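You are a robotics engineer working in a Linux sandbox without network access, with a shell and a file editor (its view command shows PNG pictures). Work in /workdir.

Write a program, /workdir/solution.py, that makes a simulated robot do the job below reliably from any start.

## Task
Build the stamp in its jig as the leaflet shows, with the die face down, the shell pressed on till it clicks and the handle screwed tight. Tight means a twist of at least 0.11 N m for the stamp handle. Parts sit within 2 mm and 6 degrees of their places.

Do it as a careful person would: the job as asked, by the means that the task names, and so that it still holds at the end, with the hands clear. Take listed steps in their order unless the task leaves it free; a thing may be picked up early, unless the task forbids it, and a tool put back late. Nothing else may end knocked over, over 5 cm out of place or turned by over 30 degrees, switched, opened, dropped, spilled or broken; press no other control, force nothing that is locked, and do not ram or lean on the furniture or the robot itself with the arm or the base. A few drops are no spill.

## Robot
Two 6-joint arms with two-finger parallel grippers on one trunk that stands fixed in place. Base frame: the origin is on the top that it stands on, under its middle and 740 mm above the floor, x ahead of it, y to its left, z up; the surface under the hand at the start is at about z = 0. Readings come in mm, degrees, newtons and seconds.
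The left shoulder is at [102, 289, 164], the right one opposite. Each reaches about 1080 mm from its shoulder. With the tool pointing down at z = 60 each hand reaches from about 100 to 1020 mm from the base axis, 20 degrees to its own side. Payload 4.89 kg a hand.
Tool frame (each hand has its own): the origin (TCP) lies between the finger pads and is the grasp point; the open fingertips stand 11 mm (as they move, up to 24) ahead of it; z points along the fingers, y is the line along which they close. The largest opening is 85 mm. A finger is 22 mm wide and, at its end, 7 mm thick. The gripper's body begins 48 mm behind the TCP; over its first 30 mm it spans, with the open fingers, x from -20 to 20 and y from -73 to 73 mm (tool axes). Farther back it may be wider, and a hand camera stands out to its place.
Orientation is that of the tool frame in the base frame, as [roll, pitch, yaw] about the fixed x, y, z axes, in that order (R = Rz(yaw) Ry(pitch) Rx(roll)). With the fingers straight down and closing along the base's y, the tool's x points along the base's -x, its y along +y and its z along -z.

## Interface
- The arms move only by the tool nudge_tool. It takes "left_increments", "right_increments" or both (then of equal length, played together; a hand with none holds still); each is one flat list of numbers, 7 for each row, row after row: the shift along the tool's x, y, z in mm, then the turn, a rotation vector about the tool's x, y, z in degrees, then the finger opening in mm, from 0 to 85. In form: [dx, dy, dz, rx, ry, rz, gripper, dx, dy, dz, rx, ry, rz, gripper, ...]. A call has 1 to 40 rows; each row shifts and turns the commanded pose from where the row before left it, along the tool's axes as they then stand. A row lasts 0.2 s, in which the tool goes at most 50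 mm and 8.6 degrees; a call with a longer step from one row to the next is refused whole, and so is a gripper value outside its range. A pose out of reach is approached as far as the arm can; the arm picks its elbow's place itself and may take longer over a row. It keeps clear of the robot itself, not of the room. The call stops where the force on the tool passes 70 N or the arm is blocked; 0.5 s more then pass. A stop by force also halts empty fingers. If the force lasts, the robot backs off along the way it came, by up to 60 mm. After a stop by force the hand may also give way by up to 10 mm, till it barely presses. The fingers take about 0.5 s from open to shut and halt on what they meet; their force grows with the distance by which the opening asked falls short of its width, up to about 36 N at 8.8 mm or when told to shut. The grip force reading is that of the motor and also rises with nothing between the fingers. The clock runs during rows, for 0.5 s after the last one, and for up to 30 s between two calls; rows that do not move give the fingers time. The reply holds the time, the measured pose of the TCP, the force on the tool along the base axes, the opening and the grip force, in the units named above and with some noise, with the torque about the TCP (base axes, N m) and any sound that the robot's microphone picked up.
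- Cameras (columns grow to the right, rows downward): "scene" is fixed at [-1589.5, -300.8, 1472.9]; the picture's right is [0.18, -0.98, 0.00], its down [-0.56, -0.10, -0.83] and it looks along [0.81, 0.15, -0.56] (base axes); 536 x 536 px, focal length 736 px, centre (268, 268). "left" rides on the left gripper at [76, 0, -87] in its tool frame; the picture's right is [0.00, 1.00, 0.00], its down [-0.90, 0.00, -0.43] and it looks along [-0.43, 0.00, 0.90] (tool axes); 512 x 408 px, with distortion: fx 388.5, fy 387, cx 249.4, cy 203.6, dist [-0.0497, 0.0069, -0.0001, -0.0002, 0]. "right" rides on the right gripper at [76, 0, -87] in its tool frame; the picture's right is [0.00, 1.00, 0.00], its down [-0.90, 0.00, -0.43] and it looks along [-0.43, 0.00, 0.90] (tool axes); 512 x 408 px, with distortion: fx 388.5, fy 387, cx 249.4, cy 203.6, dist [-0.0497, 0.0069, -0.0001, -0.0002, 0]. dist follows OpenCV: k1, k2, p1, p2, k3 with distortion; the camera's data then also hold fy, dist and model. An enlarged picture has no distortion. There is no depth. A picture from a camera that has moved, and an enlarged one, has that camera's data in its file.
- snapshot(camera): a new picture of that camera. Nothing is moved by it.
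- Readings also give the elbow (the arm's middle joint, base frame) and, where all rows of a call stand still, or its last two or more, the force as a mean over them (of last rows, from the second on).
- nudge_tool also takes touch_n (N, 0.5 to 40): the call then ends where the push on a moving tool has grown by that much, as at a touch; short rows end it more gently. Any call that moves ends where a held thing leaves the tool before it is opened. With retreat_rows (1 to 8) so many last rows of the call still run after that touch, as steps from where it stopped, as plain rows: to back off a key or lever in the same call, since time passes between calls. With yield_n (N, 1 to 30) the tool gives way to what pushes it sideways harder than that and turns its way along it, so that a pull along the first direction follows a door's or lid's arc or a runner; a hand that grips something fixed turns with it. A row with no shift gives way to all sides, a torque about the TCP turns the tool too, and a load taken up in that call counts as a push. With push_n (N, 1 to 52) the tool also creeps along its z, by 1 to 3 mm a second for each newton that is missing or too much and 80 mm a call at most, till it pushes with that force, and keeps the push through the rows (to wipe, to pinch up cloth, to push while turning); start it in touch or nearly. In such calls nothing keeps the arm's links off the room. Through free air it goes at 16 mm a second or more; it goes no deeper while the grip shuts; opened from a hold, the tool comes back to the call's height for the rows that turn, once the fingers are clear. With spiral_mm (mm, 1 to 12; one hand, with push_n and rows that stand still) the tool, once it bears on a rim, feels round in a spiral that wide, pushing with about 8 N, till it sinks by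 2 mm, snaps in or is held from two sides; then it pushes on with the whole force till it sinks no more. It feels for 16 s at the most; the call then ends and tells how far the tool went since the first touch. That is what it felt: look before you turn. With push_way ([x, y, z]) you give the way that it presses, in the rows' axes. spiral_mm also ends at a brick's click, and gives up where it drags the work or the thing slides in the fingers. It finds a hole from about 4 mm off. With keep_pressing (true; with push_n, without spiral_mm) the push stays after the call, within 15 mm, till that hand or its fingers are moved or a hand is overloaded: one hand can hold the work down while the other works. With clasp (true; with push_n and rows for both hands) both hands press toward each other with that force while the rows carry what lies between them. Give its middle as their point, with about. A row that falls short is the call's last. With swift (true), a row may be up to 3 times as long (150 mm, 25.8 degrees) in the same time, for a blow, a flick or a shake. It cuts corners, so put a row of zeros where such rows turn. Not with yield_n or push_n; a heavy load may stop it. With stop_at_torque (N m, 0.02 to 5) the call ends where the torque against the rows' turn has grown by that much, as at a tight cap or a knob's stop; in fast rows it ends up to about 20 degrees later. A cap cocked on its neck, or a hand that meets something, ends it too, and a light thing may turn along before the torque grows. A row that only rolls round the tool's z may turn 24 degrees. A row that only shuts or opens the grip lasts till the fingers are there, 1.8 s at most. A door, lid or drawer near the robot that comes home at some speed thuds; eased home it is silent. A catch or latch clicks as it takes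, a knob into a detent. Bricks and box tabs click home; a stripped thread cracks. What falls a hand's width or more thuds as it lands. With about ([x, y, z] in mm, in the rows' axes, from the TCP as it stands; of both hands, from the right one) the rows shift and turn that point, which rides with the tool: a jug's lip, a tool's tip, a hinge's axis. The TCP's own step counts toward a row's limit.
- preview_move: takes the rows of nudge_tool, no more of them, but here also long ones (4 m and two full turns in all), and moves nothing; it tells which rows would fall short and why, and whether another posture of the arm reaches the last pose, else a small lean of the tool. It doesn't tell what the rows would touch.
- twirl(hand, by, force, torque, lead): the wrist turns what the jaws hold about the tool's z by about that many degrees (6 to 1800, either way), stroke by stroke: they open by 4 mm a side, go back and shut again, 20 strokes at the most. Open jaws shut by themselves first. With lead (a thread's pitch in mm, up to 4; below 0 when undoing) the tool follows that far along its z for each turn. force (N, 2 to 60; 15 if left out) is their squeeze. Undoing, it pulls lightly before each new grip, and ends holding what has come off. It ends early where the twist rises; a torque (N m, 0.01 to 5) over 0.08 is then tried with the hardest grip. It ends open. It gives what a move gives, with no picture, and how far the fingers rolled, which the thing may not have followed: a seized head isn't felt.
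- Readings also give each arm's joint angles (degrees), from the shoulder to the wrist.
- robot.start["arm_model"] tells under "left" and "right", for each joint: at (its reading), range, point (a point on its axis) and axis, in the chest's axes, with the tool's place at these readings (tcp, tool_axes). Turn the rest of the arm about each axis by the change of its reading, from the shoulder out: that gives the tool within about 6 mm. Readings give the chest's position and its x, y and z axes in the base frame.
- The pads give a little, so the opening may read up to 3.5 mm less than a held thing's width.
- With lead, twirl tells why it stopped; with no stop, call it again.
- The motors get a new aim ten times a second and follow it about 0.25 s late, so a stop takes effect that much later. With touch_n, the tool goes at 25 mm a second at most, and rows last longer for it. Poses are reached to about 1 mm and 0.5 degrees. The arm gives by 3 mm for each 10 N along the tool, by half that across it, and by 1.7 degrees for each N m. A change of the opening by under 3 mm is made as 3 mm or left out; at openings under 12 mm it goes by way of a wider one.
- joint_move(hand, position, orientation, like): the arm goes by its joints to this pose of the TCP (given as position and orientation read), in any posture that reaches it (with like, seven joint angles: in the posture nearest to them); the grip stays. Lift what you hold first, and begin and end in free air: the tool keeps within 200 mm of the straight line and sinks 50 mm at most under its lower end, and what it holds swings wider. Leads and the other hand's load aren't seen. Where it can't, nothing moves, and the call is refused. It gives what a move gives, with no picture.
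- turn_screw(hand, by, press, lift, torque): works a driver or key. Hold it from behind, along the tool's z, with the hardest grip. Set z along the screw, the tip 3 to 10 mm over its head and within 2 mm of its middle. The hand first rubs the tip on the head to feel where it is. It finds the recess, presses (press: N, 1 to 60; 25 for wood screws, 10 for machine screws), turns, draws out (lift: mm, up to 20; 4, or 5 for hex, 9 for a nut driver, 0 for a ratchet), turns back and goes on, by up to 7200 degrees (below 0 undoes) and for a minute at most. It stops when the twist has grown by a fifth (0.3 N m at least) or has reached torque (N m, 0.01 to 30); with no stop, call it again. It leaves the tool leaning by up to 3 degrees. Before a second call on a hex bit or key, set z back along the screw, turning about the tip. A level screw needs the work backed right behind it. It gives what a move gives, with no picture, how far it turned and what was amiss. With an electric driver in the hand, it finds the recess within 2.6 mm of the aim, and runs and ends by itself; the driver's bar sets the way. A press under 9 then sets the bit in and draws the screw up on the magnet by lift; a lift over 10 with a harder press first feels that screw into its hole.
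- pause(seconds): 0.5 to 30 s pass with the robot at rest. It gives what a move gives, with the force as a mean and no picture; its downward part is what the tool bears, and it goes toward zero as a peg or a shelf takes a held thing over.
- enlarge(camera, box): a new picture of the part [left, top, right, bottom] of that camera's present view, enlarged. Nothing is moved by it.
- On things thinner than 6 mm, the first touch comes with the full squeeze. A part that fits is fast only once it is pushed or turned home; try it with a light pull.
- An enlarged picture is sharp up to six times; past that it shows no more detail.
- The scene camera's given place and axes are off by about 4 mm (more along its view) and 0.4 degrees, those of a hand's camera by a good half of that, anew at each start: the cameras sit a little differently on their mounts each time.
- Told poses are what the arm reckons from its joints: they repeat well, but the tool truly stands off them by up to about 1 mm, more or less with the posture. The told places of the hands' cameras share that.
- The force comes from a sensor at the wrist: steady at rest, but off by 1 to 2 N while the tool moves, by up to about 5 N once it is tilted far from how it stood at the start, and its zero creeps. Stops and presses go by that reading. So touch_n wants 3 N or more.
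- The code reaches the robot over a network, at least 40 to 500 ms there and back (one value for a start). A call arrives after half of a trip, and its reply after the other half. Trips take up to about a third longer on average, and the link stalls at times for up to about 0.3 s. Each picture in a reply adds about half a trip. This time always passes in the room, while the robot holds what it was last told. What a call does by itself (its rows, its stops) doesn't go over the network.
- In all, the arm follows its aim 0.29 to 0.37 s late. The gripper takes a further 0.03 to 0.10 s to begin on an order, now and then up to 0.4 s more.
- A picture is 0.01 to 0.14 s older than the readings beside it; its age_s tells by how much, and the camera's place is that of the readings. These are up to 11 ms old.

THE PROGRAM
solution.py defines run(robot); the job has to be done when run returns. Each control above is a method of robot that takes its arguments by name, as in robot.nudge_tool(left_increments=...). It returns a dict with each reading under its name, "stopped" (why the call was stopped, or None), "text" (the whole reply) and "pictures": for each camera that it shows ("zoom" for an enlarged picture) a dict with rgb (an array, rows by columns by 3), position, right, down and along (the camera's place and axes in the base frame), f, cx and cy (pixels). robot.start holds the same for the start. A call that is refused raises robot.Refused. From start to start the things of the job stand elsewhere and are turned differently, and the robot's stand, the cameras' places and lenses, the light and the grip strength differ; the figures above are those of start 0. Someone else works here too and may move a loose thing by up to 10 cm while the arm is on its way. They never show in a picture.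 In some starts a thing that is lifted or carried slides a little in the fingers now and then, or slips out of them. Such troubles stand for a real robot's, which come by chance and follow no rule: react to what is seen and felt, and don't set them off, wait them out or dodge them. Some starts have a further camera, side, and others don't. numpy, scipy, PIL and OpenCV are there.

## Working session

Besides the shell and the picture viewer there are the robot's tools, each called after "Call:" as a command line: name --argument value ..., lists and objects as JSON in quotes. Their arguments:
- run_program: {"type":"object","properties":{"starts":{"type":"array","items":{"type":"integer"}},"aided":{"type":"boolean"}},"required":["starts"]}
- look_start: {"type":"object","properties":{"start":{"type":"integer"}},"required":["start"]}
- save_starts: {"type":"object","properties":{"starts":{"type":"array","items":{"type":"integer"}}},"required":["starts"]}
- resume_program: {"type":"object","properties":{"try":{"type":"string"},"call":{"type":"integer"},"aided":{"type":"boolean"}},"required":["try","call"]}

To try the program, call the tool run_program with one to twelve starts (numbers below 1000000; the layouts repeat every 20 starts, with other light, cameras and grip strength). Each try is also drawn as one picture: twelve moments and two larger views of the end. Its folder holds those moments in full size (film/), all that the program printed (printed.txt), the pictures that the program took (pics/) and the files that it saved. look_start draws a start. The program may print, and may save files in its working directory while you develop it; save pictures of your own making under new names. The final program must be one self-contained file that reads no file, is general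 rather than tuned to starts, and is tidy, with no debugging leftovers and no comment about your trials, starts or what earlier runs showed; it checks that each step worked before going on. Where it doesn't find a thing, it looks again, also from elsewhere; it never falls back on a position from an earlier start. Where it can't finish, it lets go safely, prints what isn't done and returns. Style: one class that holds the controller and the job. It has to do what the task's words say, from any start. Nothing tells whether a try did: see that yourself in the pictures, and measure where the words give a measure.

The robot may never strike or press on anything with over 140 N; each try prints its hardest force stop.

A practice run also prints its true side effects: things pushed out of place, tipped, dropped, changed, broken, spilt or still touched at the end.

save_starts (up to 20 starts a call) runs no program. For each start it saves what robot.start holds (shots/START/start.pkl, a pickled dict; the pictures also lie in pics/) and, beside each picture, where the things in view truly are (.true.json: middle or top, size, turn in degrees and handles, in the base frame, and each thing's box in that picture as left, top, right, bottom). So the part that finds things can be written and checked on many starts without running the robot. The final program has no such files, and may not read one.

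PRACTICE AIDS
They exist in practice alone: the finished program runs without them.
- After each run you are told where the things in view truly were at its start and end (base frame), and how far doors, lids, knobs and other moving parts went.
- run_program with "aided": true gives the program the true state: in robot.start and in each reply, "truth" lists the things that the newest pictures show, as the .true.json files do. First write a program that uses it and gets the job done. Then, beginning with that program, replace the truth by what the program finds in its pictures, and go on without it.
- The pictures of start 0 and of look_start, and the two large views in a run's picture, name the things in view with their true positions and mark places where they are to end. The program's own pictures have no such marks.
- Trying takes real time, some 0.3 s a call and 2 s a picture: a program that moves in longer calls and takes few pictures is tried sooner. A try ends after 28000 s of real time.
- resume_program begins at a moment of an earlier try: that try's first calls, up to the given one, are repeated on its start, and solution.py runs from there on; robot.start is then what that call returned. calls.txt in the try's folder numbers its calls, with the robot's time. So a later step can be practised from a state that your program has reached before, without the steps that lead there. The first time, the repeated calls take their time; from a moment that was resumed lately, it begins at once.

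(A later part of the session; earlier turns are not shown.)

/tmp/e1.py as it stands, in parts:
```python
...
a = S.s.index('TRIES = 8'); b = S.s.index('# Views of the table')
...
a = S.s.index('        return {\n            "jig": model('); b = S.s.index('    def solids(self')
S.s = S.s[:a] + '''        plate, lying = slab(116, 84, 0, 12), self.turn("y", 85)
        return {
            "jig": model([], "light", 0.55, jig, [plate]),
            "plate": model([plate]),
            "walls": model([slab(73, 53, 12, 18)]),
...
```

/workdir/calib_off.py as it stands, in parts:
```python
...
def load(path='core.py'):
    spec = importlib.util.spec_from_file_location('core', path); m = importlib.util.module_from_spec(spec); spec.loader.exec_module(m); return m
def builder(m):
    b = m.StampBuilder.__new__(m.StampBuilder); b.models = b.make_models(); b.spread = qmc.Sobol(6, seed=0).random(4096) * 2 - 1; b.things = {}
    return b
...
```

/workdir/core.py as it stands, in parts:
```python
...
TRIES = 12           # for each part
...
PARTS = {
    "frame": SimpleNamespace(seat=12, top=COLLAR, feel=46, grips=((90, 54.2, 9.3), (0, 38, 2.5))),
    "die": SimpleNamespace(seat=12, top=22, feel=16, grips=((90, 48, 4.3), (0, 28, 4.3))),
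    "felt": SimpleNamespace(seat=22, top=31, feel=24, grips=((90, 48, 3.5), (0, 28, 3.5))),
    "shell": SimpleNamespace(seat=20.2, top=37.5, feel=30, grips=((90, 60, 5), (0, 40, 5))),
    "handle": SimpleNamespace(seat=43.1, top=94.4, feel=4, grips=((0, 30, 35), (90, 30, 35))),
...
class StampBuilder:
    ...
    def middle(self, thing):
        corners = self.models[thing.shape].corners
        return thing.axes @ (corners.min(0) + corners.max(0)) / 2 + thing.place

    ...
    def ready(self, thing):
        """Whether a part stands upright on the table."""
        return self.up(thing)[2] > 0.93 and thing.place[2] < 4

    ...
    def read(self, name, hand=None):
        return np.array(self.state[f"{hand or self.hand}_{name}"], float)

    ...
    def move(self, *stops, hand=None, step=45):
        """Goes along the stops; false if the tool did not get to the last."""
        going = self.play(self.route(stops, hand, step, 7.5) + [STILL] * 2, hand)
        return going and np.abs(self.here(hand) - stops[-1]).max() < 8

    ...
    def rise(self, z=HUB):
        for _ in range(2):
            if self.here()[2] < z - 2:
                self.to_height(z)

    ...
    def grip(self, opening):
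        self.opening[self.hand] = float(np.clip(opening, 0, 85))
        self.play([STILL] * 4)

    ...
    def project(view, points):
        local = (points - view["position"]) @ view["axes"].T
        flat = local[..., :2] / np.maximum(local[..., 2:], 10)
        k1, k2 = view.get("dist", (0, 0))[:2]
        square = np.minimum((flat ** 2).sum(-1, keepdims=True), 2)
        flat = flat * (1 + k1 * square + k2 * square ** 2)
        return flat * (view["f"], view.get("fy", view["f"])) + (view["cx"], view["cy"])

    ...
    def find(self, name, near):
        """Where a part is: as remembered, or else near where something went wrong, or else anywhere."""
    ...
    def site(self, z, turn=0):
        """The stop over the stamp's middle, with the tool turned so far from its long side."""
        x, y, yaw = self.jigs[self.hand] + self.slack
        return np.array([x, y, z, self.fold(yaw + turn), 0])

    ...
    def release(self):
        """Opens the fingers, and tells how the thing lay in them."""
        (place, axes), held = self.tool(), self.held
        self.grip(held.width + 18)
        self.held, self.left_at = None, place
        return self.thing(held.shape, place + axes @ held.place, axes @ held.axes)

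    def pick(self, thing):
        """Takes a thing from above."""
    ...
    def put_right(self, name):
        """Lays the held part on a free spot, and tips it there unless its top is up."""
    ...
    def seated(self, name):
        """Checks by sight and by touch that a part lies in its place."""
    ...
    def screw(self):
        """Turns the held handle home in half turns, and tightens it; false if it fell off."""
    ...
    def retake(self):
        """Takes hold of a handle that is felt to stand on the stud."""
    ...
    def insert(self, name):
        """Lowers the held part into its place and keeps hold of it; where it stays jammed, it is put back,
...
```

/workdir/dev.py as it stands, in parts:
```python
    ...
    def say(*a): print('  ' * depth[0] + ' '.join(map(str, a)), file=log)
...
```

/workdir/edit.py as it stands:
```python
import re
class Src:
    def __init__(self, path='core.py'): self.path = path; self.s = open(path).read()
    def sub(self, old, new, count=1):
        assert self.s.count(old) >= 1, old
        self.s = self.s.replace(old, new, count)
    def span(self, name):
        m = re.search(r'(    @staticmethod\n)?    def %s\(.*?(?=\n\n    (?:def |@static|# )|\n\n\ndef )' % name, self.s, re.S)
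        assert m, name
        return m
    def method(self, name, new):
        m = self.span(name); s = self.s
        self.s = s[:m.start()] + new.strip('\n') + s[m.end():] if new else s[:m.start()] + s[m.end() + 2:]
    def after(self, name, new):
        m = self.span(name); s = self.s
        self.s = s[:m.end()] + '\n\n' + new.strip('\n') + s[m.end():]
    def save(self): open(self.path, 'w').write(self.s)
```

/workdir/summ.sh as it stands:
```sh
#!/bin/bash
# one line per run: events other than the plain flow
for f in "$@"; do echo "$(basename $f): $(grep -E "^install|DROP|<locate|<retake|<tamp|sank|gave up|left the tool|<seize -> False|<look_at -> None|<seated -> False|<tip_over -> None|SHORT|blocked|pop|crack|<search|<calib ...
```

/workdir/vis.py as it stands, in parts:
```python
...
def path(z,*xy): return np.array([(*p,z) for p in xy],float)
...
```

Call:
run_program --starts '[456783,603,623,643,663,683,611,631,612,615,614,607]' --aided true

```text
start 456783: the program ran to its end; ended at 714 s after 374 calls; force stops 0; side effects: none; picture: runs/060_start456783/film.png
truly, at the start (base frame, mm): stamp frame middle [211.0, -190.0, 8.0], turned 18.0 degrees; stamp die middle [274.0, 231.0, 5.0], turned 75.0 degrees; ink felt middle [354.0, -150.0, 5.0], turned -32.0 degrees; stamp shell middle [45.0, -110.0, 14.0], turned -151.0 degrees; stamp handle middle [72.0, -261.0, 14.0], turned -84.0 degrees; leaflet middle [544.0, -32.0, 133.0], turned -88.0 degrees; box of label rolls middle [600.0, -600.0, 31.0], turned -97.0 degrees
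truly, at the end (base frame, mm): stamp frame middle [240.0, -50.0, 20.0], turned 89.0 degrees; stamp shell middle [240.0, -50.0, 33.0], turned 89.0 degrees; stamp handle middle [240.0, -50.0, 66.0], turned 86.0 degrees; leaflet middle [544.0, -32.0, 133.0], turned -88.0 degrees
The stamp is built.

start 603: the program ran to its end; ended at 632 s after 295 calls; force stops 0; side effects: none; picture: runs/060_start603/film.png
truly, at the start (base frame, mm): stamp frame middle [211.0, -190.0, 8.0], turned 18.0 degrees; stamp die middle [274.0, 231.0, 5.0], turned 75.0 degrees; ink felt middle [354.0, -150.0, 5.0], turned -32.0 degrees; stamp shell middle [45.0, -110.0, 14.0], turned -151.0 degrees; stamp handle middle [72.0, -261.0, 14.0], turned -84.0 degrees; leaflet middle [544.0, -32.0, 133.0], turned -88.0 degrees; box of label rolls middle [600.0, -600.0, 31.0], turned -97.0 degrees
truly, at the end (base frame, mm): stamp frame middle [240.0, -50.0, 20.0], turned 89.0 degrees; stamp shell middle [240.0, -50.0, 33.0], turned 89.0 degrees; stamp handle middle [240.0, -50.0, 66.0], turned 97.0 degrees; leaflet middle [544.0, -32.0, 133.0], turned -88.0 degrees
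The stamp is built.

start 623: the program ran to its end; ended at 914 s after 411 calls; force stops 0; side effects: none; picture: runs/060_start623/film.png
truly, at the start (base frame, mm): stamp frame middle [211.0, -190.0, 8.0], turned 18.0 degrees; stamp die middle [274.0, 231.0, 5.0], turned 75.0 degrees; ink felt middle [354.0, -150.0, 5.0], turned -32.0 degrees; stamp shell middle [45.0, -110.0, 14.0], turned -151.0 degrees; stamp handle middle [72.0, -261.0, 14.0], turned -84.0 degrees; leaflet middle [544.0, -32.0, 133.0], turned -88.0 degrees; box of label rolls middle [600.0, -600.0, 31.0], turned -97.0 degrees
truly, at the end (base frame, mm): stamp frame middle [236.0, -65.0, 25.0], turned 105.0 degrees; stamp die middle [178.0, 78.0, 5.0], turned -94.0 degrees; ink felt middle [354.0, -150.0, 5.0], turned -32.0 degrees; stamp shell middle [45.0, -110.0, 14.0], turned -151.0 degrees; stamp handle middle [72.0, -261.0, 14.0], turned -84.0 degrees; leaflet middle [544.0, -32.0, 133.0], turned -88.0 degrees
Not done: die, felt, shell, handle (the die would not go into its place).

start 643: the program ran to its end; ended at 680 s after 307 calls; force stops 0; side effects: none; picture: runs/060_start643/film.png
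truly, at the start (base frame, mm): stamp frame middle [211.0, -190.0, 8.0], turned 18.0 degrees; stamp die middle [274.0, 232.0, 5.0], turned 75.0 degrees; ink felt middle [354.0, -150.0, 5.0], turned -32.0 degrees; stamp shell middle [45.0, -110.0, 14.0], turned -151.0 degrees; stamp handle middle [72.0, -261.0, 14.0], turned -84.0 degrees; leaflet middle [544.0, -32.0, 133.0], turned -88.0 degrees; box of label rolls middle [600.0, -600.0, 31.0], turned -97.0 degrees
truly, at the end (base frame, mm): stamp frame middle [240.0, -50.0, 20.0], turned 89.0 degrees; stamp shell middle [240.0, -50.0, 33.0], turned 89.0 degrees; stamp handle middle [240.0, -50.0, 66.0], turned -79.0 degrees; leaflet middle [544.0, -32.0, 133.0], turned -88.0 degrees
The stamp is built.

start 663: the program ran to its end; ended at 867 s after 445 calls; force stops 0; side effects: none; picture: runs/060_start663/film.png
truly, at the start (base frame, mm): stamp frame middle [211.0, -190.0, 8.0], turned 18.0 degrees; stamp die middle [274.0, 231.0, 5.0], turned 75.0 degrees; ink felt middle [354.0, -150.0, 5.0], turned -32.0 degrees; stamp shell middle [45.0, -110.0, 14.0], turned -151.0 degrees; stamp handle middle [72.0, -261.0, 14.0], turned -84.0 degrees; box of label rolls middle [600.0, -600.0, 31.0], turned -97.0 degrees; leaflet middle [544.0, -32.0, 133.0], turned -88.0 degrees
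truly, at the end (base frame, mm): stamp frame middle [240.0, -50.0, 20.0], turned 89.0 degrees; stamp shell middle [240.0, -50.0, 33.0], turned 89.0 degrees; stamp handle middle [240.0, -50.0, 66.0], turned 107.0 degrees; leaflet middle [544.0, -32.0, 133.0], turned -88.0 degrees
The stamp is built.

start 683: the program ran to its end; ended at 652 s after 288 calls; force stops 0; side effects: none; picture: runs/060_start683/film.png
truly, at the start (base frame, mm): stamp frame middle [211.0, -190.0, 8.0], turned 18.0 degrees; stamp die middle [274.0, 232.0, 5.0], turned 75.0 degrees; ink felt middle [354.0, -150.0, 5.0], turned -32.0 degrees; stamp shell middle [45.0, -110.0, 14.0], turned -151.0 degrees; stamp handle middle [72.0, -261.0, 14.0], turned -84.0 degrees; leaflet middle [544.0, -32.0, 133.0], turned -88.0 degrees; box of label rolls middle [600.0, -600.0, 31.0], turned -97.0 degrees
truly, at the end (base frame, mm): stamp frame middle [241.0, -50.0, 20.0], turned 90.0 degrees; stamp die middle [240.0, -50.0, 17.0], turned 90.0 degrees; ink felt middle [240.0, -50.0, 27.0], turned -90.0 degrees; stamp shell middle [241.0, -50.0, 33.0], turned 90.0 degrees; stamp handle middle [241.0, -50.0, 66.0], turned -54.0 degrees; leaflet middle [544.0, -32.0, 133.0], turned -88.0 degrees
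The stamp is built.

start 611: the program ran to its end; ended at 686 s after 308 calls; force stops 0; side effects: none; picture: runs/060_start611/film.png
truly, at the start (base frame, mm): stamp frame middle [135.0, 64.0, 8.0], turned 113.0 degrees; stamp die middle [414.0, 315.0, 5.0], turned -33.0 degrees; ink felt middle [147.0, 157.0, 5.0], turned -37.0 degrees; stamp shell middle [206.0, -240.0, 14.0], turned -130.0 degrees; stamp handle middle [230.0, -130.0, 14.0], turned -130.0 degrees; leaflet middle [503.0, -134.0, 133.0], turned -91.0 degrees; pack of photo paper middle [562.0, 557.0, 39.0], turned -93.0 degrees; pack of photo paper middle [560.0, 560.0, 13.0], turned -86.0 degrees
truly, at the end (base frame, mm): stamp frame middle [240.0, 0.0, 20.0], turned 89.0 degrees; stamp die middle [240.0, 0.0, 17.0], turned -91.0 degrees; ink felt middle [240.0, 0.0, 27.0], turned -91.0 degrees; stamp shell middle [240.0, 0.0, 33.0], turned -91.0 degrees; stamp handle middle [240.0, 0.0, 66.0], turned -81.0 degrees; leaflet middle [503.0, -134.0, 133.0], turned -91.0 degrees
The stamp is built.

start 631: the program ran to its end; ended at 684 s after 317 calls; force stops 0; side effects: none; picture: runs/060_start631/film.png
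truly, at the start (base frame, mm): stamp frame middle [135.0, 64.0, 8.0], turned 113.0 degrees; stamp die middle [414.0, 315.0, 5.0], turned -33.0 degrees; ink felt middle [147.0, 157.0, 5.0], turned -37.0 degrees; stamp shell middle [206.0, -240.0, 14.0], turned -130.0 degrees; stamp handle middle [230.0, -130.0, 14.0], turned -130.0 degrees; leaflet middle [503.0, -134.0, 133.0], turned -91.0 degrees; pack of photo paper middle [562.0, 557.0, 39.0], turned -93.0 degrees; pack of photo paper middle [560.0, 560.0, 13.0], turned -86.0 degrees
truly, at the end (base frame, mm): stamp frame middle [240.0, 0.0, 20.0], turned 89.0 degrees; stamp die middle [240.0, 0.0, 17.0], turned -91.0 degrees; ink felt middle [240.0, 0.0, 27.0], turned -91.0 degrees; stamp shell middle [240.0, 0.0, 33.0], turned -91.0 degrees; stamp handle middle [240.0, 0.0, 66.0], turned -148.0 degrees; leaflet middle [503.0, -134.0, 133.0], turned -91.0 degrees
The stamp is built.

start 612: the program ran to its end; ended at 615 s after 293 calls; force stops 0; side effects: none; picture: runs/060_start612/film.png
truly, at the start (base frame, mm): stamp frame middle [288.0, 120.0, 8.0], turned -146.0 degrees; stamp die middle [291.0, 12.0, 5.0], turned -141.0 degrees; ink felt middle [394.0, -246.0, 5.0], turned -114.0 degrees; stamp shell middle [228.0, -190.0, 14.0], turned -145.0 degrees; stamp handle middle [420.0, -43.0, 14.0], turned -125.0 degrees; leaflet middle [647.0, -2.0, 133.0], turned -94.0 degrees; box of label rolls middle [700.0, -650.0, 31.0], turned -97.0 degrees
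truly, at the end (base frame, mm): stamp frame middle [340.0, -100.0, 20.0], turned -91.0 degrees; stamp die middle [340.0, -100.0, 17.0], turned -91.0 degrees; ink felt middle [340.0, -100.0, 27.0], turned -91.0 degrees; stamp shell middle [340.0, -100.0, 33.0], turned -91.0 degrees; stamp handle middle [340.0, -100.0, 66.0], turned -75.0 degrees; leaflet middle [647.0, -2.0, 133.0], turned -94.0 degrees
The stamp is built.

start 615: the program ran to its end; ended at 677 s after 312 calls; force stops 0; side effects: none; picture: runs/060_start615/film.png
truly, at the start (base frame, mm): stamp frame middle [354.0, 30.0, 8.0], turned -160.0 degrees; stamp die middle [179.0, 76.0, 5.0], turned -39.0 degrees; ink felt middle [304.0, -190.0, 5.0], turned 17.0 degrees; stamp shell middle [238.0, -261.0, 14.0], turned 78.0 degrees; stamp handle middle [111.0, -52.0, 14.0], turned 150.0 degrees; box of label rolls middle [600.0, -650.0, 31.0], turned -97.0 degrees; leaflet middle [514.0, -130.0, 133.0], turned -92.0 degrees; pack of photo paper middle [562.0, 457.0, 39.0], turned -93.0 degrees; pack of photo paper middle [560.0, 460.0, 13.0], turned -86.0 degrees
truly, at the end (base frame, mm): stamp frame middle [240.0, -100.0, 20.0], turned -90.0 degrees; stamp die middle [241.0, -100.0, 17.0], turned -90.0 degrees; ink felt middle [240.0, -100.0, 27.0], turned 90.0 degrees; stamp shell middle [240.0, -100.0, 33.0], turned 90.0 degrees; stamp handle middle [240.0, -100.0, 66.0], turned -69.0 degrees; leaflet middle [514.0, -130.0, 133.0], turned -92.0 degrees
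The stamp is built.

start 614: the program ran to its end; ended at 652 s after 311 calls; force stops 0; side effects: none; picture: runs/060_start614/film.png
truly, at the start (base frame, mm): stamp frame middle [470.0, 98.0, 8.0], turned 113.0 degrees; stamp die middle [238.0, 66.0, 5.0], turned 71.0 degrees; ink felt middle [243.0, 304.0, 5.0], turned -9.0 degrees; stamp shell middle [471.0, -72.0, 14.0], turned -43.0 degrees; stamp handle middle [307.0, -117.0, 14.0], turned -164.0 degrees; leaflet middle [641.0, -117.0, 133.0], turned -85.0 degrees; pack of photo paper middle [662.0, 557.0, 39.0], turned -93.0 degrees; pack of photo paper middle [660.0, 560.0, 13.0], turned -86.0 degrees; box of label rolls middle [700.0, -550.0, 31.0], turned -97.0 degrees
truly, at the end (base frame, mm): stamp frame middle [340.0, 0.0, 20.0], turned 89.0 degrees; stamp shell middle [340.0, 0.0, 33.0], turned -91.0 degrees; stamp handle middle [340.0, 0.0, 66.0], turned -72.0 degrees; leaflet middle [641.0, -117.0, 133.0], turned -85.0 degrees
The stamp is built.

start 607: the program ran to its end; ended at 679 s after 297 calls; force stops 0; side effects: none; picture: runs/060_start607/film.png
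truly, at the start (base frame, mm): stamp frame middle [293.0, -92.0, 8.0], turned -22.0 degrees; stamp die middle [313.0, 197.0, 5.0], turned -15.0 degrees; ink felt middle [437.0, 344.0, 5.0], turned 114.0 degrees; stamp shell middle [404.0, 208.0, 14.0], turned -130.0 degrees; stamp handle middle [362.0, -110.0, 14.0], turned 170.0 degrees; pack of photo paper middle [662.0, 657.0, 39.0], turned -93.0 degrees; pack of photo paper middle [660.0, 660.0, 13.0], turned -86.0 degrees; leaflet middle [633.0, 218.0, 133.0], turned -80.0 degrees
truly, at the end (base frame, mm): stamp frame middle [340.0, 100.0, 20.0], turned -91.0 degrees; ink felt middle [340.0, 100.0, 27.0], turned 89.0 degrees; stamp shell middle [340.0, 100.0, 33.0], turned -91.0 degrees; stamp handle middle [340.0, 100.0, 66.0], turned 109.0 degrees; leaflet middle [633.0, 218.0, 133.0], turned -80.0 degrees
The stamp is built.
```

```bash
cd /workdir; ./summ.sh runs/060_*; grep -v "swing_to\|^ *spot\|^ *pose" runs/060_start623/log.txt | cut -c1-210 | sed -n 1,135p
```

```text
060_start456783: s cal |fr s |di |fe miss L0 |sh slip |ha s cal slip cF tipfail L85 
060_start603: s cal |fr s |di |fe |sh slip |ha s cal 
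060_start607: s cal |fr s |di gone L0 |fe |sh |ha 
060_start611: s cal |fr s |di cal miss L0 |fe |sh slip |ha 
060_start612: s cal |fr s |di miss L0 |fe |sh |ha 
060_start614: s cal |fr s |di |fe cal |sh slip |ha 
060_start615: s cal |fr s miss L0 |di |fe |sh cal spiral |ha 
060_start623: s cal |fr s |di slip cF L0 miss s slip cF L0 slip cF L35 L0 L0 L0 L0 slip cF L0 L0 slip cF L0 
060_start631: s cal |fr s spiral L0 |di cal |fe |sh slip |ha slip cF L85 
060_start643: s cal |fr s |di |fe |sh |ha cal 
060_start663: s cal |fr s gone L0 |di slip cF x L27 L0 |fe slip cF x L40 L0 |sh |ha cal 
060_start683: s cal |fr s |di |fe |sh slip |ha cal 
calibrate() t=12.1 #3
  search([jig]) t=12.1 #3
  <search -> None @[318.8,0.1,299.4,-0.2,0] w=85.2  
<calibrate -> None @[235.6,-49.8,100.4,180,-0.1] w=85.2  
install(frame) t=47.0 #20
  search([frame,die,felt,shell,handle]) t=51.4 #21
  <search -> None @[320.3,-0.3,300.6,0.2,-0.2] w=85.2  
  pick(<shape=frame place=[209,-189.1,0] score=0.92 yaw=18>) t=102.8 #47
    choose_grip(<shape=frame place=[209,-189.1,0] score=0.92 yaw=18>) t=102.8 #47
    <choose_grip -> <place=[209,-189.1,9.3] yaw=-72 width=54.2 opening=70.2 proper=True cost=-18.4> @[240.3,-50,109.7,-0.4,0.1] w=85.2  
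    look_at(<shape=frame place=[209,-189.1,0] score=0.92 yaw=18>,-72) t=105.2 #49
      fit <shape=frame place=[210.2,-189.8,0] score=0.85 yaw=18.1> from [209,-189.1,0] true [211,-190,8] y18.0 t0 #51
    <look_at -> <shape=frame place=[210.2,-189.8,0] score=0.85 yaw=18.1> @[208.7,-189.7,87.3,-72.1,-0.2] w=85.2  
    seize(<shape=frame place=[210.2,-189.8,0] score=0.85 yaw=18.1>,<place=[210.2,-189.8,9.3] yaw=-71.9 width=54.2 opening=70.2 proper=True cost=-18.4>,[210.2,-189.8,29.3,-71.9,0]) t=109.3 #51
    <seize -> True @[210.7,-189.8,29.2,-71.8,0.2] w=54.0  
  <pick -> True @[210.7,-189.8,29.2,-71.8,0.2] w=54.0  
  insert(frame) t=117.4 #54
    carry([240,-50.2,0,-0.13,0]) t=117.4 #54
    <carry -> True @[240,-50.3,55.5,0.1,0] w=54.0  
    settle([240,-50.2,55.5,-0.13,0]) t=122.9 #56
    <settle -> True @[240,-50.3,55.5,0.1,0] w=54.0  
  <insert -> None @[240.2,-50.1,41,-0,0.1] w=54.0  
  seated(frame) t=128.7 #58
    fit <shape=frame place=[240.4,-50.2,12] score=0.9 yaw=90> from [239.7,-50.2,12] true [241,-50,20] y90.0 t0 #62
    probe(frame) t=134.2 #62
      ! nudge_tool #64 stopped in row 16 (right hand): the force on the tool changed by as much as was asked; the commanded pose now   [240.1, -49.8, 49.2] F [0.8, 0.1, 1.3] w 46.0 
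    <probe -> -0.21 @[240.1,-49.8,49.2,-0.4,-0] w=46.0  
  <seated -> True @[240.1,-49.8,49.2,-0.4,-0] w=46.0 true [241,-50,20] y90.0 t0 
<install -> None @[240.1,-49.8,49.2,-0.4,-0] w=46.0  
install(die) t=140.6 #64
  pick(<shape=die place=[272.8,231.3,0] score=0.96 yaw=74.7>) t=140.6 #64
    choose_grip(<shape=die place=[272.8,231.3,0] score=0.96 yaw=74.7>) t=140.6 #64
    <choose_grip -> <place=[272.8,231.3,4.3] yaw=-15.3 width=48 opening=64 proper=True cost=-18.9> @[240.8,-50.1,109.6,0.1,-0.1] w=46.0  
    look_at(<shape=die place=[272.8,231.3,0] score=0.96 yaw=74.7>,-15.3) t=144.5 #67
      fit <shape=die place=[273.6,231.5,0] score=0.98 yaw=75.2> from [272.8,231.3,0] true [274,231,5] y75.0 t0 #69
      BADGE die -0.38 1 true [274,231,5] y75.0 t0
    <look_at -> <shape=die place=[273.6,231.5,0] score=0.98 yaw=75.2> @[273.5,231,86.5,-15.4,-0.1] w=84.8  
    seize(<shape=die place=[273.6,231.5,0] score=0.98 yaw=75.2>,<place=[273.6,231.5,4.3] yaw=-14.8 width=48 opening=64 proper=True cost=-18.9>,[273.6,231.5,25.4,-14.8,0]) t=148.1 #69
    <seize -> True @[273.3,231.1,25.3,-14.9,-0.1] w=48.0  
  <pick -> True @[273.3,231.1,25.3,-14.9,-0.1] w=48.0  
  insert(die) t=155.8 #72
    carry([240.2,-50.2,0,-0.04,0]) t=155.8 #72
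      ! nudge_tool #73 stopped in row 4 (right hand): the held thing left the tool; the commanded pose is now the measured one  [273.6, 231.5, 39.3] F [-0.1, 0.3, 0.2] w 38.0 
    <carry -> False @[273.6,231.4,39.3,-14.9,-0.1] w=66.0  
  <insert -> None @[273.6,231.4,39.3,-14.9,-0.1] w=66.0  
  locate(die,[273.6,231.4,39.3]) t=159.3 #74
  <locate -> <shape=die place=[274,231.9,0] score=0.8 yaw=-105.2> @[298.7,177.1,130,115,-0.2] w=84.8 true [274,232,5] y75.0 t0 
  pick(<shape=die place=[274,231.9,0] score=0.8 yaw=-105.2>) t=172.9 #86
    choose_grip(<shape=die place=[274,231.9,0] score=0.8 yaw=-105.2>) t=172.9 #86
    <choose_grip -> <place=[274,231.9,4.3] yaw=-15.2 width=48 opening=64 proper=True cost=-18.9> @[241,-50.5,110,-0.1,-0] w=84.8  
    look_at(<shape=die place=[274,231.9,0] score=0.8 yaw=-105.2>,-15.2) t=180.7 #88
      fit <shape=die place=[273.5,231.7,0] score=0.97 yaw=-105.1> from [274,231.9,0] true [274,232,5] y75.0 t0 #90
      BADGE die -0.39 1 true [274,232,5] y75.0 t0
    <look_at -> <shape=die place=[273.5,231.7,0] score=0.97 yaw=-105.1> @[273.2,231.9,83.7,-15.2,-0.1] w=84.8  
    seize(<shape=die place=[273.5,231.7,0] score=0.97 yaw=-105.1>,<place=[273.5,231.7,4.3] yaw=-15.1 width=48 opening=64 proper=True cost=-18.9>,[273.5,231.7,25.4,-15.1,0]) t=184.2 #90
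    <seize -> False @[273.2,231.7,25.1,-15.2,-0.1] w=66.0  
  <pick -> False @[273.2,231.7,25.1,-15.2,-0.1] w=66.0  
  search([die,felt,shell,handle]) t=196.4 #95
  <search -> None @[320.3,-0.6,300.2,-0.2,0.1] w=84.8  
  pick(<shape=die place=[220.7,252.6,0] score=0.98 yaw=77.2>) t=241.5 #121
    choose_grip(<shape=die place=[220.7,252.6,0] score=0.98 yaw=77.2>) t=241.5 #121
    <choose_grip -> <place=[220.7,252.6,4.3] yaw=-12.8 width=48 opening=64 proper=True cost=-18.9> @[240.9,-51,110.4,0.2,-0.1] w=84.8  
    look_at(<shape=die place=[220.7,252.6,0] score=0.98 yaw=77.2>,-12.8) t=244.0 #123
      fit <shape=die place=[221.4,252.3,0] score=0.97 yaw=77.3> from [220.7,252.6,0] true [222,252,5] y77.0 t0 #125
      BADGE die -0.38 1 true [222,252,5] y77.0 t0
    <look_at -> <shape=die place=[221.4,252.3,0] score=0.97 yaw=77.3> @[220.8,252.7,85.1,-12.8,0] w=84.8  
    seize(<shape=die place=[221.4,252.3,0] score=0.97 yaw=77.3>,<place=[221.4,252.3,4.3] yaw=-12.7 width=48 opening=64 proper=True cost=-18.9>,[221.4,252.3,25.4,-12.7,0]) t=247.5 #125
    <seize -> True @[221.9,252.5,26.3,-12.8,0] w=48.0  
  <pick -> True @[221.9,252.5,26.3,-12.8,0] w=48.0  
  insert(die) t=255.3 #128
    carry([240.8,-50.2,0,-0.04,0]) t=255.3 #128
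      ! nudge_tool #130 stopped in row 8 (right hand): the held thing left the tool; the commanded pose is now the measured one  [232.5, 84.2, 41.8] F [0.3, -0.6, 0.0] w 38.0 
    <carry -> False @[232.5,84.1,41.8,-5.8,-0] w=66.0  
  <insert -> None @[232.5,84.1,41.8,-5.8,-0] w=66.0  
  locate(die,[231.1,106.3,41.8]) t=262.1 #131
  <locate -> <shape=die place=[229.7,137.9,0] score=0.7 yaw=82.1> @[256.5,51.3,129.4,114.8,-0] w=84.8 true [230,138,5] y82.0 t0 
  pick(<shape=die place=[229.7,137.9,0] score=0.7 yaw=82.1>) t=286.1 #147
    choose_grip(<shape=die place=[229.7,137.9,0] score=0.7 yaw=82.1>) t=286.1 #147
    <choose_grip -> <place=[229.7,137.9,4.3] yaw=-7.9 width=48 opening=64 proper=True cost=-18.9> @[240.1,-50.4,110.3,-0.3,-0] w=84.8  
    look_at(<shape=die place=[229.7,137.9,0] score=0.7 yaw=82.1>,-7.9) t=295.1 #149
      fit <shape=die place=[229.3,137.5,0] score=0.97 yaw=82.2> from [229.7,137.9,0] true [230,138,5] y82.0 t0 #151
      BADGE die -0.37 1 true [230,138,5] y82.0 t0
    <look_at -> <shape=die place=[229.3,137.5,0] score=0.97 yaw=82.2> @[229.1,138.3,84.7,-7.7,-0.1] w=84.8  
    seize(<shape=die place=[229.3,137.5,0] score=0.97 yaw=82.2>,<place=[229.3,137.5,4.3] yaw=-7.8 width=48 opening=64 proper=True cost=-18.9>,[229.3,137.5,25.4,-7.8,0]) t=298.1 #151
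    <seize -> True @[230.1,137.6,25.8,-7.7,-0.1] w=48.0  
  <pick -> True @[230.1,137.6,25.8,-7.7,-0.1] w=48.0  
  insert(die) t=305.8 #154
    carry([241.2,-50.2,0,-0.04,0]) t=305.8 #154
      ! nudge_tool #156 stopped in row 10 (right hand): the held thing left the tool; the commanded pose is now the measured one  [240.8, -39.6, 63.8] F [-0.7, 4.4, 1.9] w 38.8 
    <carry -> False @[240.9,-39.2,64.3,-0.29,0.3] w=66.0  
  <insert -> None @[240.9,-39.2,64.3,-0.29,0.3] w=66.0  
  locate(die,[238.5,-2.13,63.8]) t=313.5 #157
  <locate -> <shape=die place=[239.5,-37.1,25] score=0.58 yaw=92.1 tilt=33> @[263.4,-56.6,130.3,115.4,-0.1] w=85.2 true [241,-39,30] y84.0 t35 
  pick(<shape=die place=[239.5,-37.1,25] score=0.58 yaw=92.1 tilt=33>) t=337.6 #173
    choose_grip(<shape=die place=[239.5,-37.1,25] score=0.58 yaw=92.1 tilt=33>) t=337.6 #173
    <choose_grip -> <place=[242,-32.1,29.3] yaw=-87.9 width=32 opening=48 proper=False cost=-20.4> @[240.9,-49.9,109.9,0,-0.3] w=85.2  
    seize(<shape=die place=[239.5,-37.1,25] score=0.58 yaw=92.1 tilt=33>,<place=[242,-32.1,29.3] yaw=-87.9 width=32 opening=48 proper=False cost=-20.4>,[242,-32.1,52.4,-87.9,0]) t=349.7 #176
    <seize -> True @[241.3,-31.9,52.7,-88.7,-0.2] w=30.8  
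  <pick -> True @[241.3,-31.9,52.7,-88.7,-0.2] w=30.8  
  put_right(die) t=356.8 #179
    free_spot() t=356.8 #179
    <free_spot -> [160,100,0,-90,0] @[241.3,-31.9,52.7,-88.7,-0.2] w=30.8  
    carry([160,100,0,90,0]) t=356.8 #180
    <carry -> True @[159.3,99.7,55.5,90,0.1] w=29.5  
    set_down() t=365.9 #182
      ! nudge_tool #183 stopped in row 10 (right hand): the force on the tool changed by as much as was asked; the commanded pose now   [159.6, 99.9, 40.8] F [0.6, -0.5, 1.4] w 29.5 
    <set_down -> <shape=die place=[159.6,105.2,13.1] yaw=-89.3 tilt=32> @[159.6,99.9,40.8,90,0.1] w=50.0  
  <put_right -> None @[159.6,99.9,40.8,90,0.1] w=50.0 true [163,102,5] y-89.0 t0 
  locate(die,[159.6,99.9,40.8]) t=371.0 #184
  <locate -> <shape=die place=[163,101.8,0] score=0.69 yaw=-89.1> @[219.4,90,129.9,170.2,0.2] w=84.8 true [163,102,5] y-89.0 t0 
  pick(<shape=die place=[163,101.8,0] score=0.69 yaw=-89.1>) t=396.3 #201
    choose_grip(<shape=die place=[163,101.8,0] score=0.69 yaw=-89.1>) t=396.3 #201
    <choose_grip -> <place=[163,101.8,4.3] yaw=0.87 width=48 opening=64 proper=True cost=-19> @[240.5,-50.5,109.3,-0.2,-0.1] w=84.8  
    look_at(<shape=die place=[163,101.8,0] score=0.69 yaw=-89.1>,0.87) t=406.0 #203
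      fit <shape=die place=[162.9,101.5,0] score=0.97 yaw=-89.3> from [163,101.8,0] true [163,102,5] y-89.0 t0 #205
      BADGE die -0.38 1 true [163,102,5] y-89.0 t0
    <look_at -> <shape=die place=[162.9,101.5,0] score=0.97 yaw=-89.3> @[162.3,101.5,85.8,1.1,0.1] w=84.8  
    seize(<shape=die place=[162.9,101.5,0] score=0.97 yaw=-89.3>,<place=[162.9,101.5,4.3] yaw=0.69 width=48 opening=64 proper=True cost=-19>,[162.9,101.5,25.4,0.69,0]) t=409.0 #205
    <seize -> True @[163.6,101.9,26.4,0.7,0.1] w=48.0  
  <pick -> True @[163.6,101.9,26.4,0.7,0.1] w=48.0  
  insert(die) t=416.7 #208
    carry([241.2,-50.2,0,-0.04,0]) t=416.7 #208
    <carry -> True @[241.1,-49.8,62.8,0.1,-0.1] w=48.0  
    settle([241.2,-50.2,62.8,-0.04,0]) t=421.7 #210
    <settle -> True @[241.4,-50.3,62.6,-0.1,-0.1] w=48.0  
    ! nudge_tool #213 stopped in row 5 (right hand): the force on the tool changed by as much as was asked; the commanded pose now l  [242.0, -50.2, 59.4] F [0.8, 0.4, 2.0] w 48.0 
    carry([163.6,101.9,26.4,0.7,0.1]) t=445.0 #214
    <carry -> True @[164.1,102.2,40.7,0.6,0.1] w=48.0  
    set_down() t=449.7 #216
      ! nudge_tool #217 stopped in row 10 (right hand): the force on the tool changed by as much as was asked; the commanded pose now   [164.2, 102.3, 26.3] F [0.1, -0.1, 1.9] w 48.0 
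    <set_down -> <shape=die place=[163.5,102.4,-0.1] yaw=-89.4> @[164.2,102.3,26.3,0.6,0.2] w=66.0  
  <insert -> None @[164.2,102.3,26.3,0.6,0.2] w=66.0  
  locate(die,[164.2,102.3,26.3]) t=454.8 #218
  <locate -> <shape=die place=[163.5,102.8,0] score=0.69 yaw=-89.9> @[223,92.2,129.9,170.1,-0.1] w=84.8 true [164,103,5] y-90.0 t0 
  pick(<shape=die place=[163.5,102.8,0] score=0.69 yaw=-89.9>) t=478.2 #235
```

```bash
cd /workdir; ls runs/060_start623/*.jpg | tr '\n' ' '; python - <<'EOF'
import pickle, cv2, numpy as np, sys
sys.path.insert(0,'.')
d = pickle.load(open('runs/060_start623/loc173.pkl','rb'))[0]
for k,t in d['truth'].items():
    if 'stamp' in k: print(k, t['centre'], t['yaw'], t['tilt'])
from calib_off import *
m = load(); b = builder(m)
ims=[]
for v in d['views']:
    u = b.project(v, np.array([240,-50,20.])).astype(int); x0=np.clip(u[0]-110,0,512-220); y0=np.clip(u[1]-90,0,408-180)
    ims.append(cv2.resize(v['rgb'][y0:y0+180,x0:x0+220,::-1],None,fx=2.5,fy=2.5,interpolation=cv2.INTER_CUBIC))
while len(ims)<6: ims.append(ims[0]*0)
cv2.imwrite('/tmp/a.png', np.vstack([np.hstack(ims[:3]),np.hstack(ims[3:6])]))
EOF
```

```text
runs/060_start623/fit051.jpg runs/060_start623/fit062.jpg runs/060_start623/fit069.jpg runs/060_start623/fit090.jpg runs/060_start623/fit125.jpg runs/060_start623/fit151.jpg runs/060_start623/fit205.jpg runs/060_start623/fit239.jpg runs/060_start623/fit272.jpg runs/060_start623/fit305.jpg runs/060_start623/fit331.jpg runs/060_start623/fit365.jpg runs/060_start623/fit398.jpg runs/060_start623/loc086.jpg runs/060_start623/loc147.jpg runs/060_start623/loc173.jpg runs/060_start623/loc201.jpg runs/060_start623/loc235.jpg runs/060_start623/loc268.jpg runs/060_start623/loc301.jpg runs/060_start623/loc327.jpg runs/060_start623/loc361.jpg runs/060_start623/loc394.jpg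 stamp frame [241.0, -51.0, 20.0] 90.0 0
stamp die [241.0, -39.0, 30.0] 84.0 35
stamp shell [45.0, -110.0, 14.0] -151.0 0
stamp handle [72.0, -261.0, 14.0] -84.0 85
```

View /tmp/a.png

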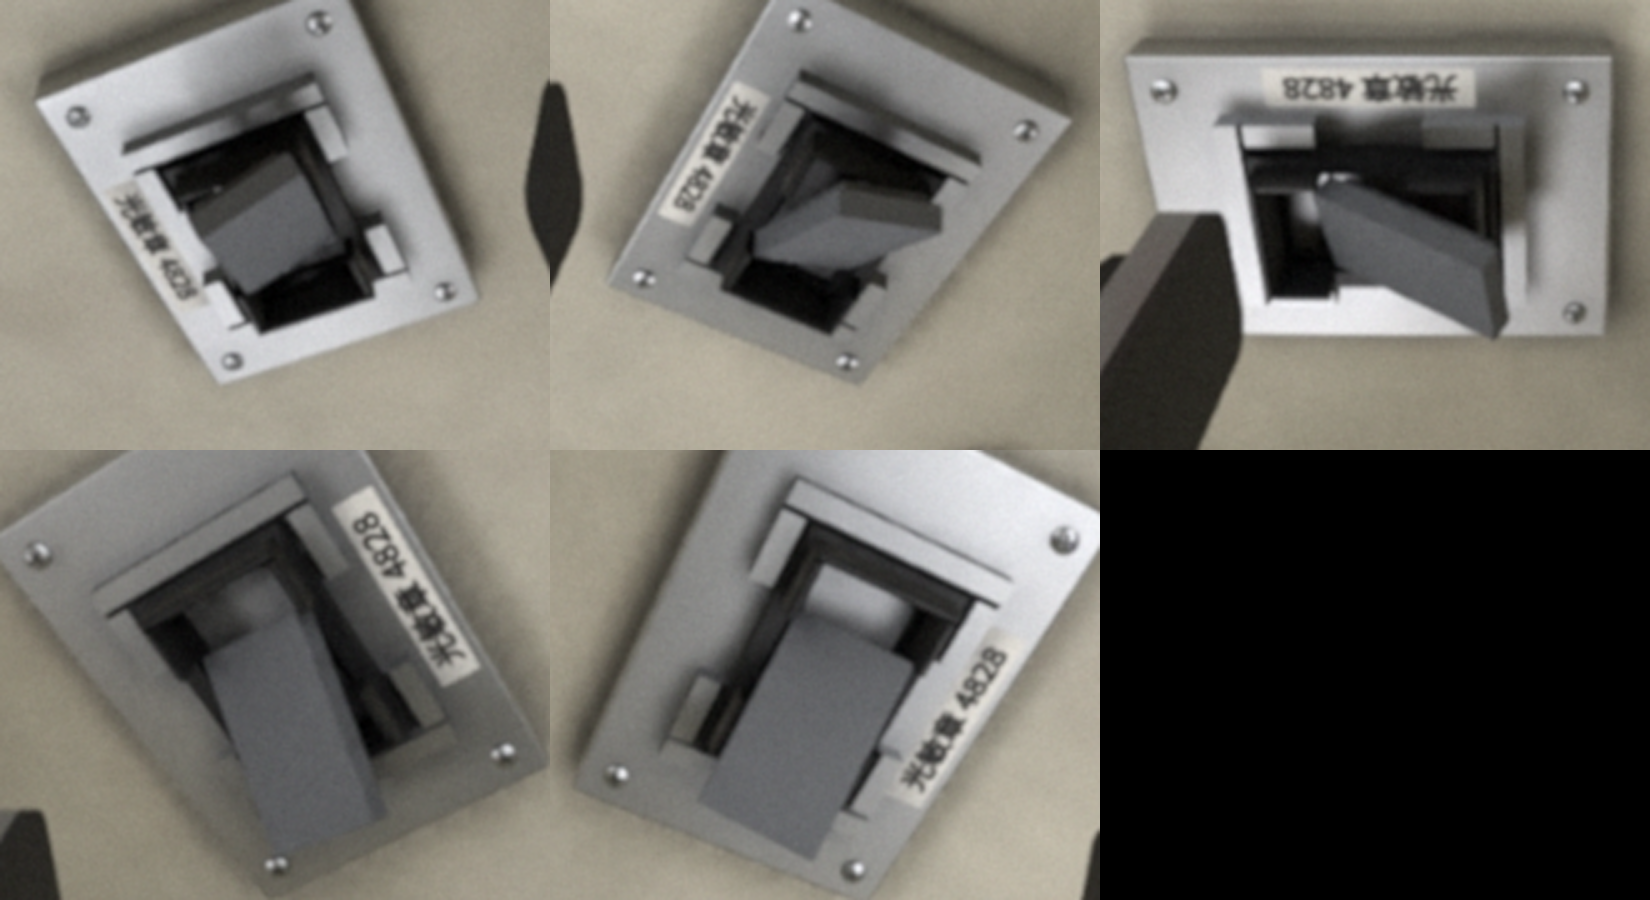

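```bash
cd /workdir; python - <<'EOF'
import pickle, cv2, numpy as np, glob
for f in sorted(glob.glob('runs/060_start623/loc*.pkl')):
    d = pickle.load(open(f,'rb'))[0]
    print(f[-10:], [(k[6:], t['centre'], t['yaw'], t['tilt']) for k,t in d['truth'].items() if 'frame' in k or 'die' in k])
d = pickle.load(open('runs/060_start623/loc201.pkl','rb'))[0]
ims=[v['rgb'][...,::-1] for v in d['views']]
while len(ims)<6: ims.append(ims[0]*0)
cv2.imwrite('/tmp/a.png', np.vstack([np.hstack(ims[:3]),np.hstack(ims[3:6])]))
EOF
cat drop2.py | head -5; grep -c "" core.py
```

```text
loc086.pkl [('frame', [241.0, -50.0, 20.0], 90.0, 0), ('die', [274.0, 232.0, 5.0], 75.0, 0)]
loc147.pkl [('frame', [241.0, -50.0, 20.0], 90.0, 0), ('die', [230.0, 138.0, 5.0], 82.0, 0)]
loc173.pkl [('frame', [241.0, -51.0, 20.0], 90.0, 0), ('die', [241.0, -39.0, 30.0], 84.0, 35)]
loc201.pkl [('frame', [237.0, -57.0, 26.0], 106.0, 0), ('die', [163.0, 102.0, 5.0], -89.0, 0)]
loc235.pkl [('frame', [236.0, -64.0, 25.0], 110.0, 9), ('die', [164.0, 103.0, 5.0], -90.0, 0)]
loc268.pkl [('frame', [237.0, -65.0, 25.0], 109.0, 9), ('die', [164.0, 102.0, 5.0], -90.0, 0)]
loc301.pkl [('frame', [237.0, -65.0, 25.0], 109.0, 9), ('die', [164.0, 102.0, 5.0], -90.0, 0)]
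loc327.pkl [('frame', [237.0, -65.0, 25.0], 109.0, 9), ('die', [177.0, 77.0, 5.0], -90.0, 0)]
loc361.pkl [('frame', [238.0, -65.0, 25.0], 106.0, 9), ('die', [178.0, 78.0, 5.0], -91.0, 0)]
loc394.pkl [('frame', [238.0, -66.0, 25.0], 105.0, 9), ('die', [179.0, 78.0, 5.0], -93.0, 0)]


# ---------------- development experiment: the fingers are opened on purpose during some carries ----------------
def experiment(b, truth, say):
    rng = np.random.default_rng(int(b.robot.start['pictures']['left']['rgb'].sum()) % 100003 + SEED)
979
```

View /tmp/a.png

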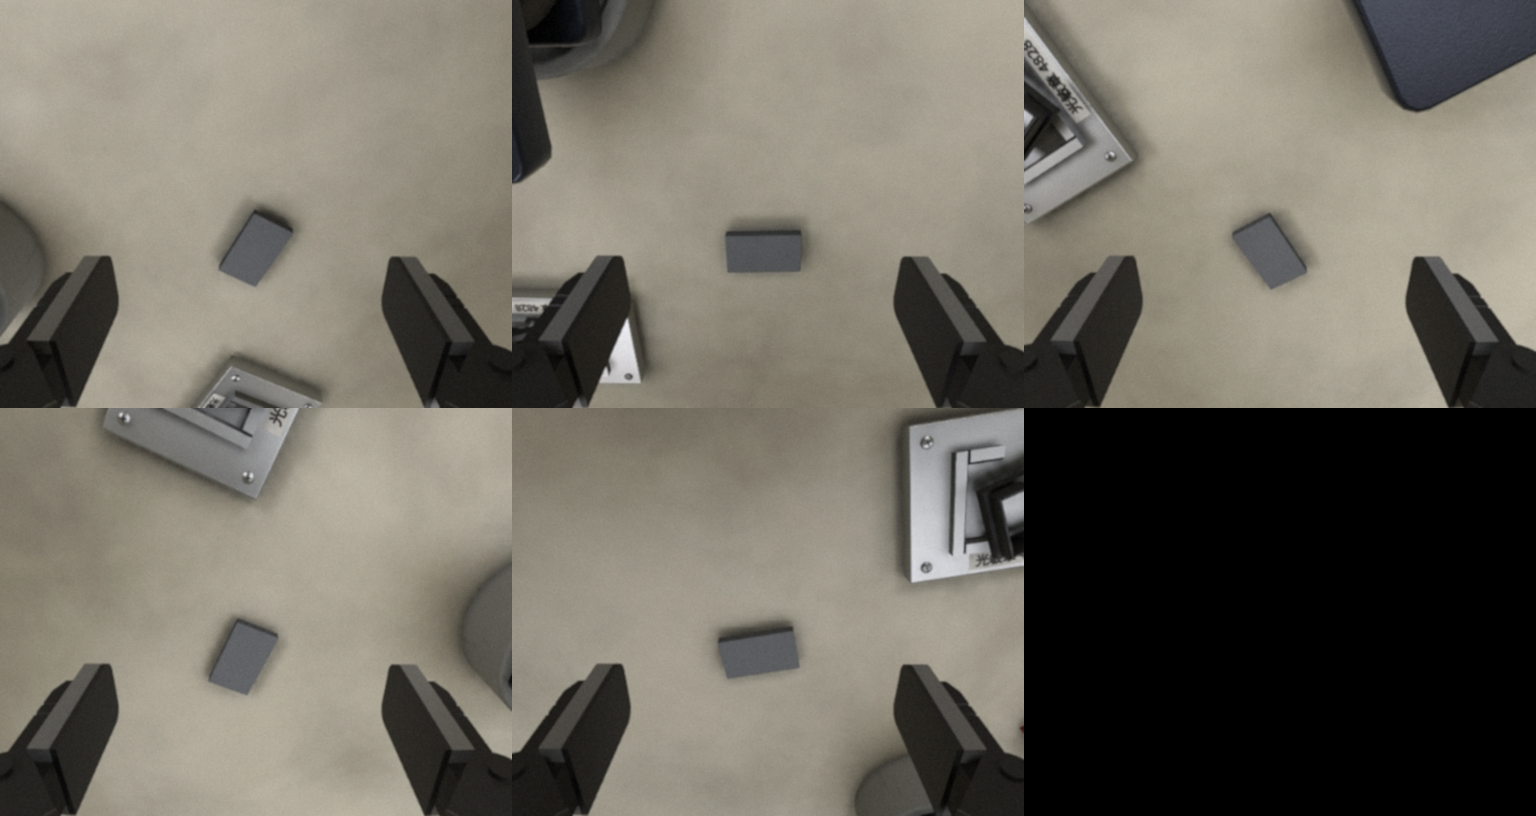

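```bash
cd /workdir; cat > /tmp/e.py <<'EOF'
import sys; sys.path.insert(0, '/workdir')
from edit import Src
s = Src()
s.method('install', '''
    def install(self, name, near=None):
        """Works on a part, as it is found to lie, till it is in its place. A failed try may have dislodged
        the frame, which then goes back first, with what lies in it."""
        built = [part for part in PARTS if part not in self.todo]
        for attempt in range(TRIES):
            thing = self.find(name, near)
            if attempt and name not in ("frame", "handle") and self.ready(thing) and not self.seated(built[-1]):
                self.things = {key: known for key, known in self.things.items() if key not in built} | {name: thing}
                self.todo.insert(0, "frame")
                self.slack = np.zeros(3)
                self.install("frame", self.site(0)[:3])
                continue
            self.left_at = self.middle(thing)
            picked = self.pick(thing)
            if picked and self.held.proper:
                self.insert(name)
            elif picked:
                self.put_right(name)
            if self.held and name != "handle":
                self.release()
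            at_jig = np.hypot(*(self.left_at - self.site(0)[:3])[:2]) < 45
            if name == "handle":
                done = (self.held or at_jig and self.retake()) and self.screw()
            else:
                done = at_jig and self.seated(max([name, *built], key=list(PARTS).index))
            if done:
                self.todo.remove(name)
                return
            near = self.left_at if name not in self.things and (picked or near is None) else None
        raise RuntimeError(f"the {name} would not go into its place")
''')
s.sub('''            while self.todo:
                self.install(self.todo[0])
                del self.todo[0]
''', '''            for name in PARTS:
                self.install(name)
''')
s.save()
EOF
python /tmp/e.py
cat > knock.py <<'EOF'


# ---------------- development experiment: the frame is lifted out of the jig on purpose after a part is in ----------------
def experiment(b, truth, say):
    rng = np.random.default_rng(int(b.robot.start['pictures']['left']['rgb'].sum()) % 100003 + SEED)
    after = [AFTER[rng.integers(len(AFTER))]]; install0 = b.install
    def install(name, near=None):
        install0(name, near)
        if name != after[0]: return
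        after[0] = None
        b.rise(); b.opening[b.hand] = 70; s = b.site(41.5, 90)
        b.move(s + (0, 0, 40, 0, 0)); b.move(s, step=8); b.grip(44)
        d = np.r_[rng.uniform(-14, 14, 2), 9, rng.uniform(-25, 25), 0]
        b.move(s + (0, 0, 9, 0, 0), step=5); b.move(s + d, step=5); b.grip(75); b.rise(); b.robot.snapshot(camera=b.hand)
        say('KNOCK after', name, d.round(), truth['stamp frame']['centre'], truth['stamp frame']['tilt'])
    b.install = install
EOF
sed -i 's/"^install|DROP|/"^ *install|KNOCK|DROP|/; s/s\/^install\\((..)/s\/^ *install\\((..)/; s/-e .s\/^ \*DROP.\*\/D\/./& -e "s\/^ *KNOCK after (..).*\/K\\1\/"/' summ.sh; cat summ.sh | cut -c1-400
(cat core.py; echo "SEED = 1; AFTER = ['frame', 'die', 'felt']"; cat knock.py dev.py) > solution.py; python -c "import ast;ast.parse(open('solution.py').read())"
```

```text
#!/bin/bash
# one line per run: events other than the plain flow
for f in "$@"; do echo "$(basename $f): $(grep -E "^ *install|KNOCK|DROP|<locate|<retake|<tamp|sank|gave up|left the tool|<seize -> False|<look_at -> None|<seated -> False|<tip_over -> None|SHORT|blocked|pop|crack|<search|<calibrate|<carry -> False" $f/log.txt | sed -E -e 's/^ *install\((..).*/|\1/' -e 's/^ *DROP.*/D/' -e "s/^ *KNOCK after (..).*/K\1/" -e 's/^ *<locate -> None.*/Lnone/' -e 's/^ *<
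```

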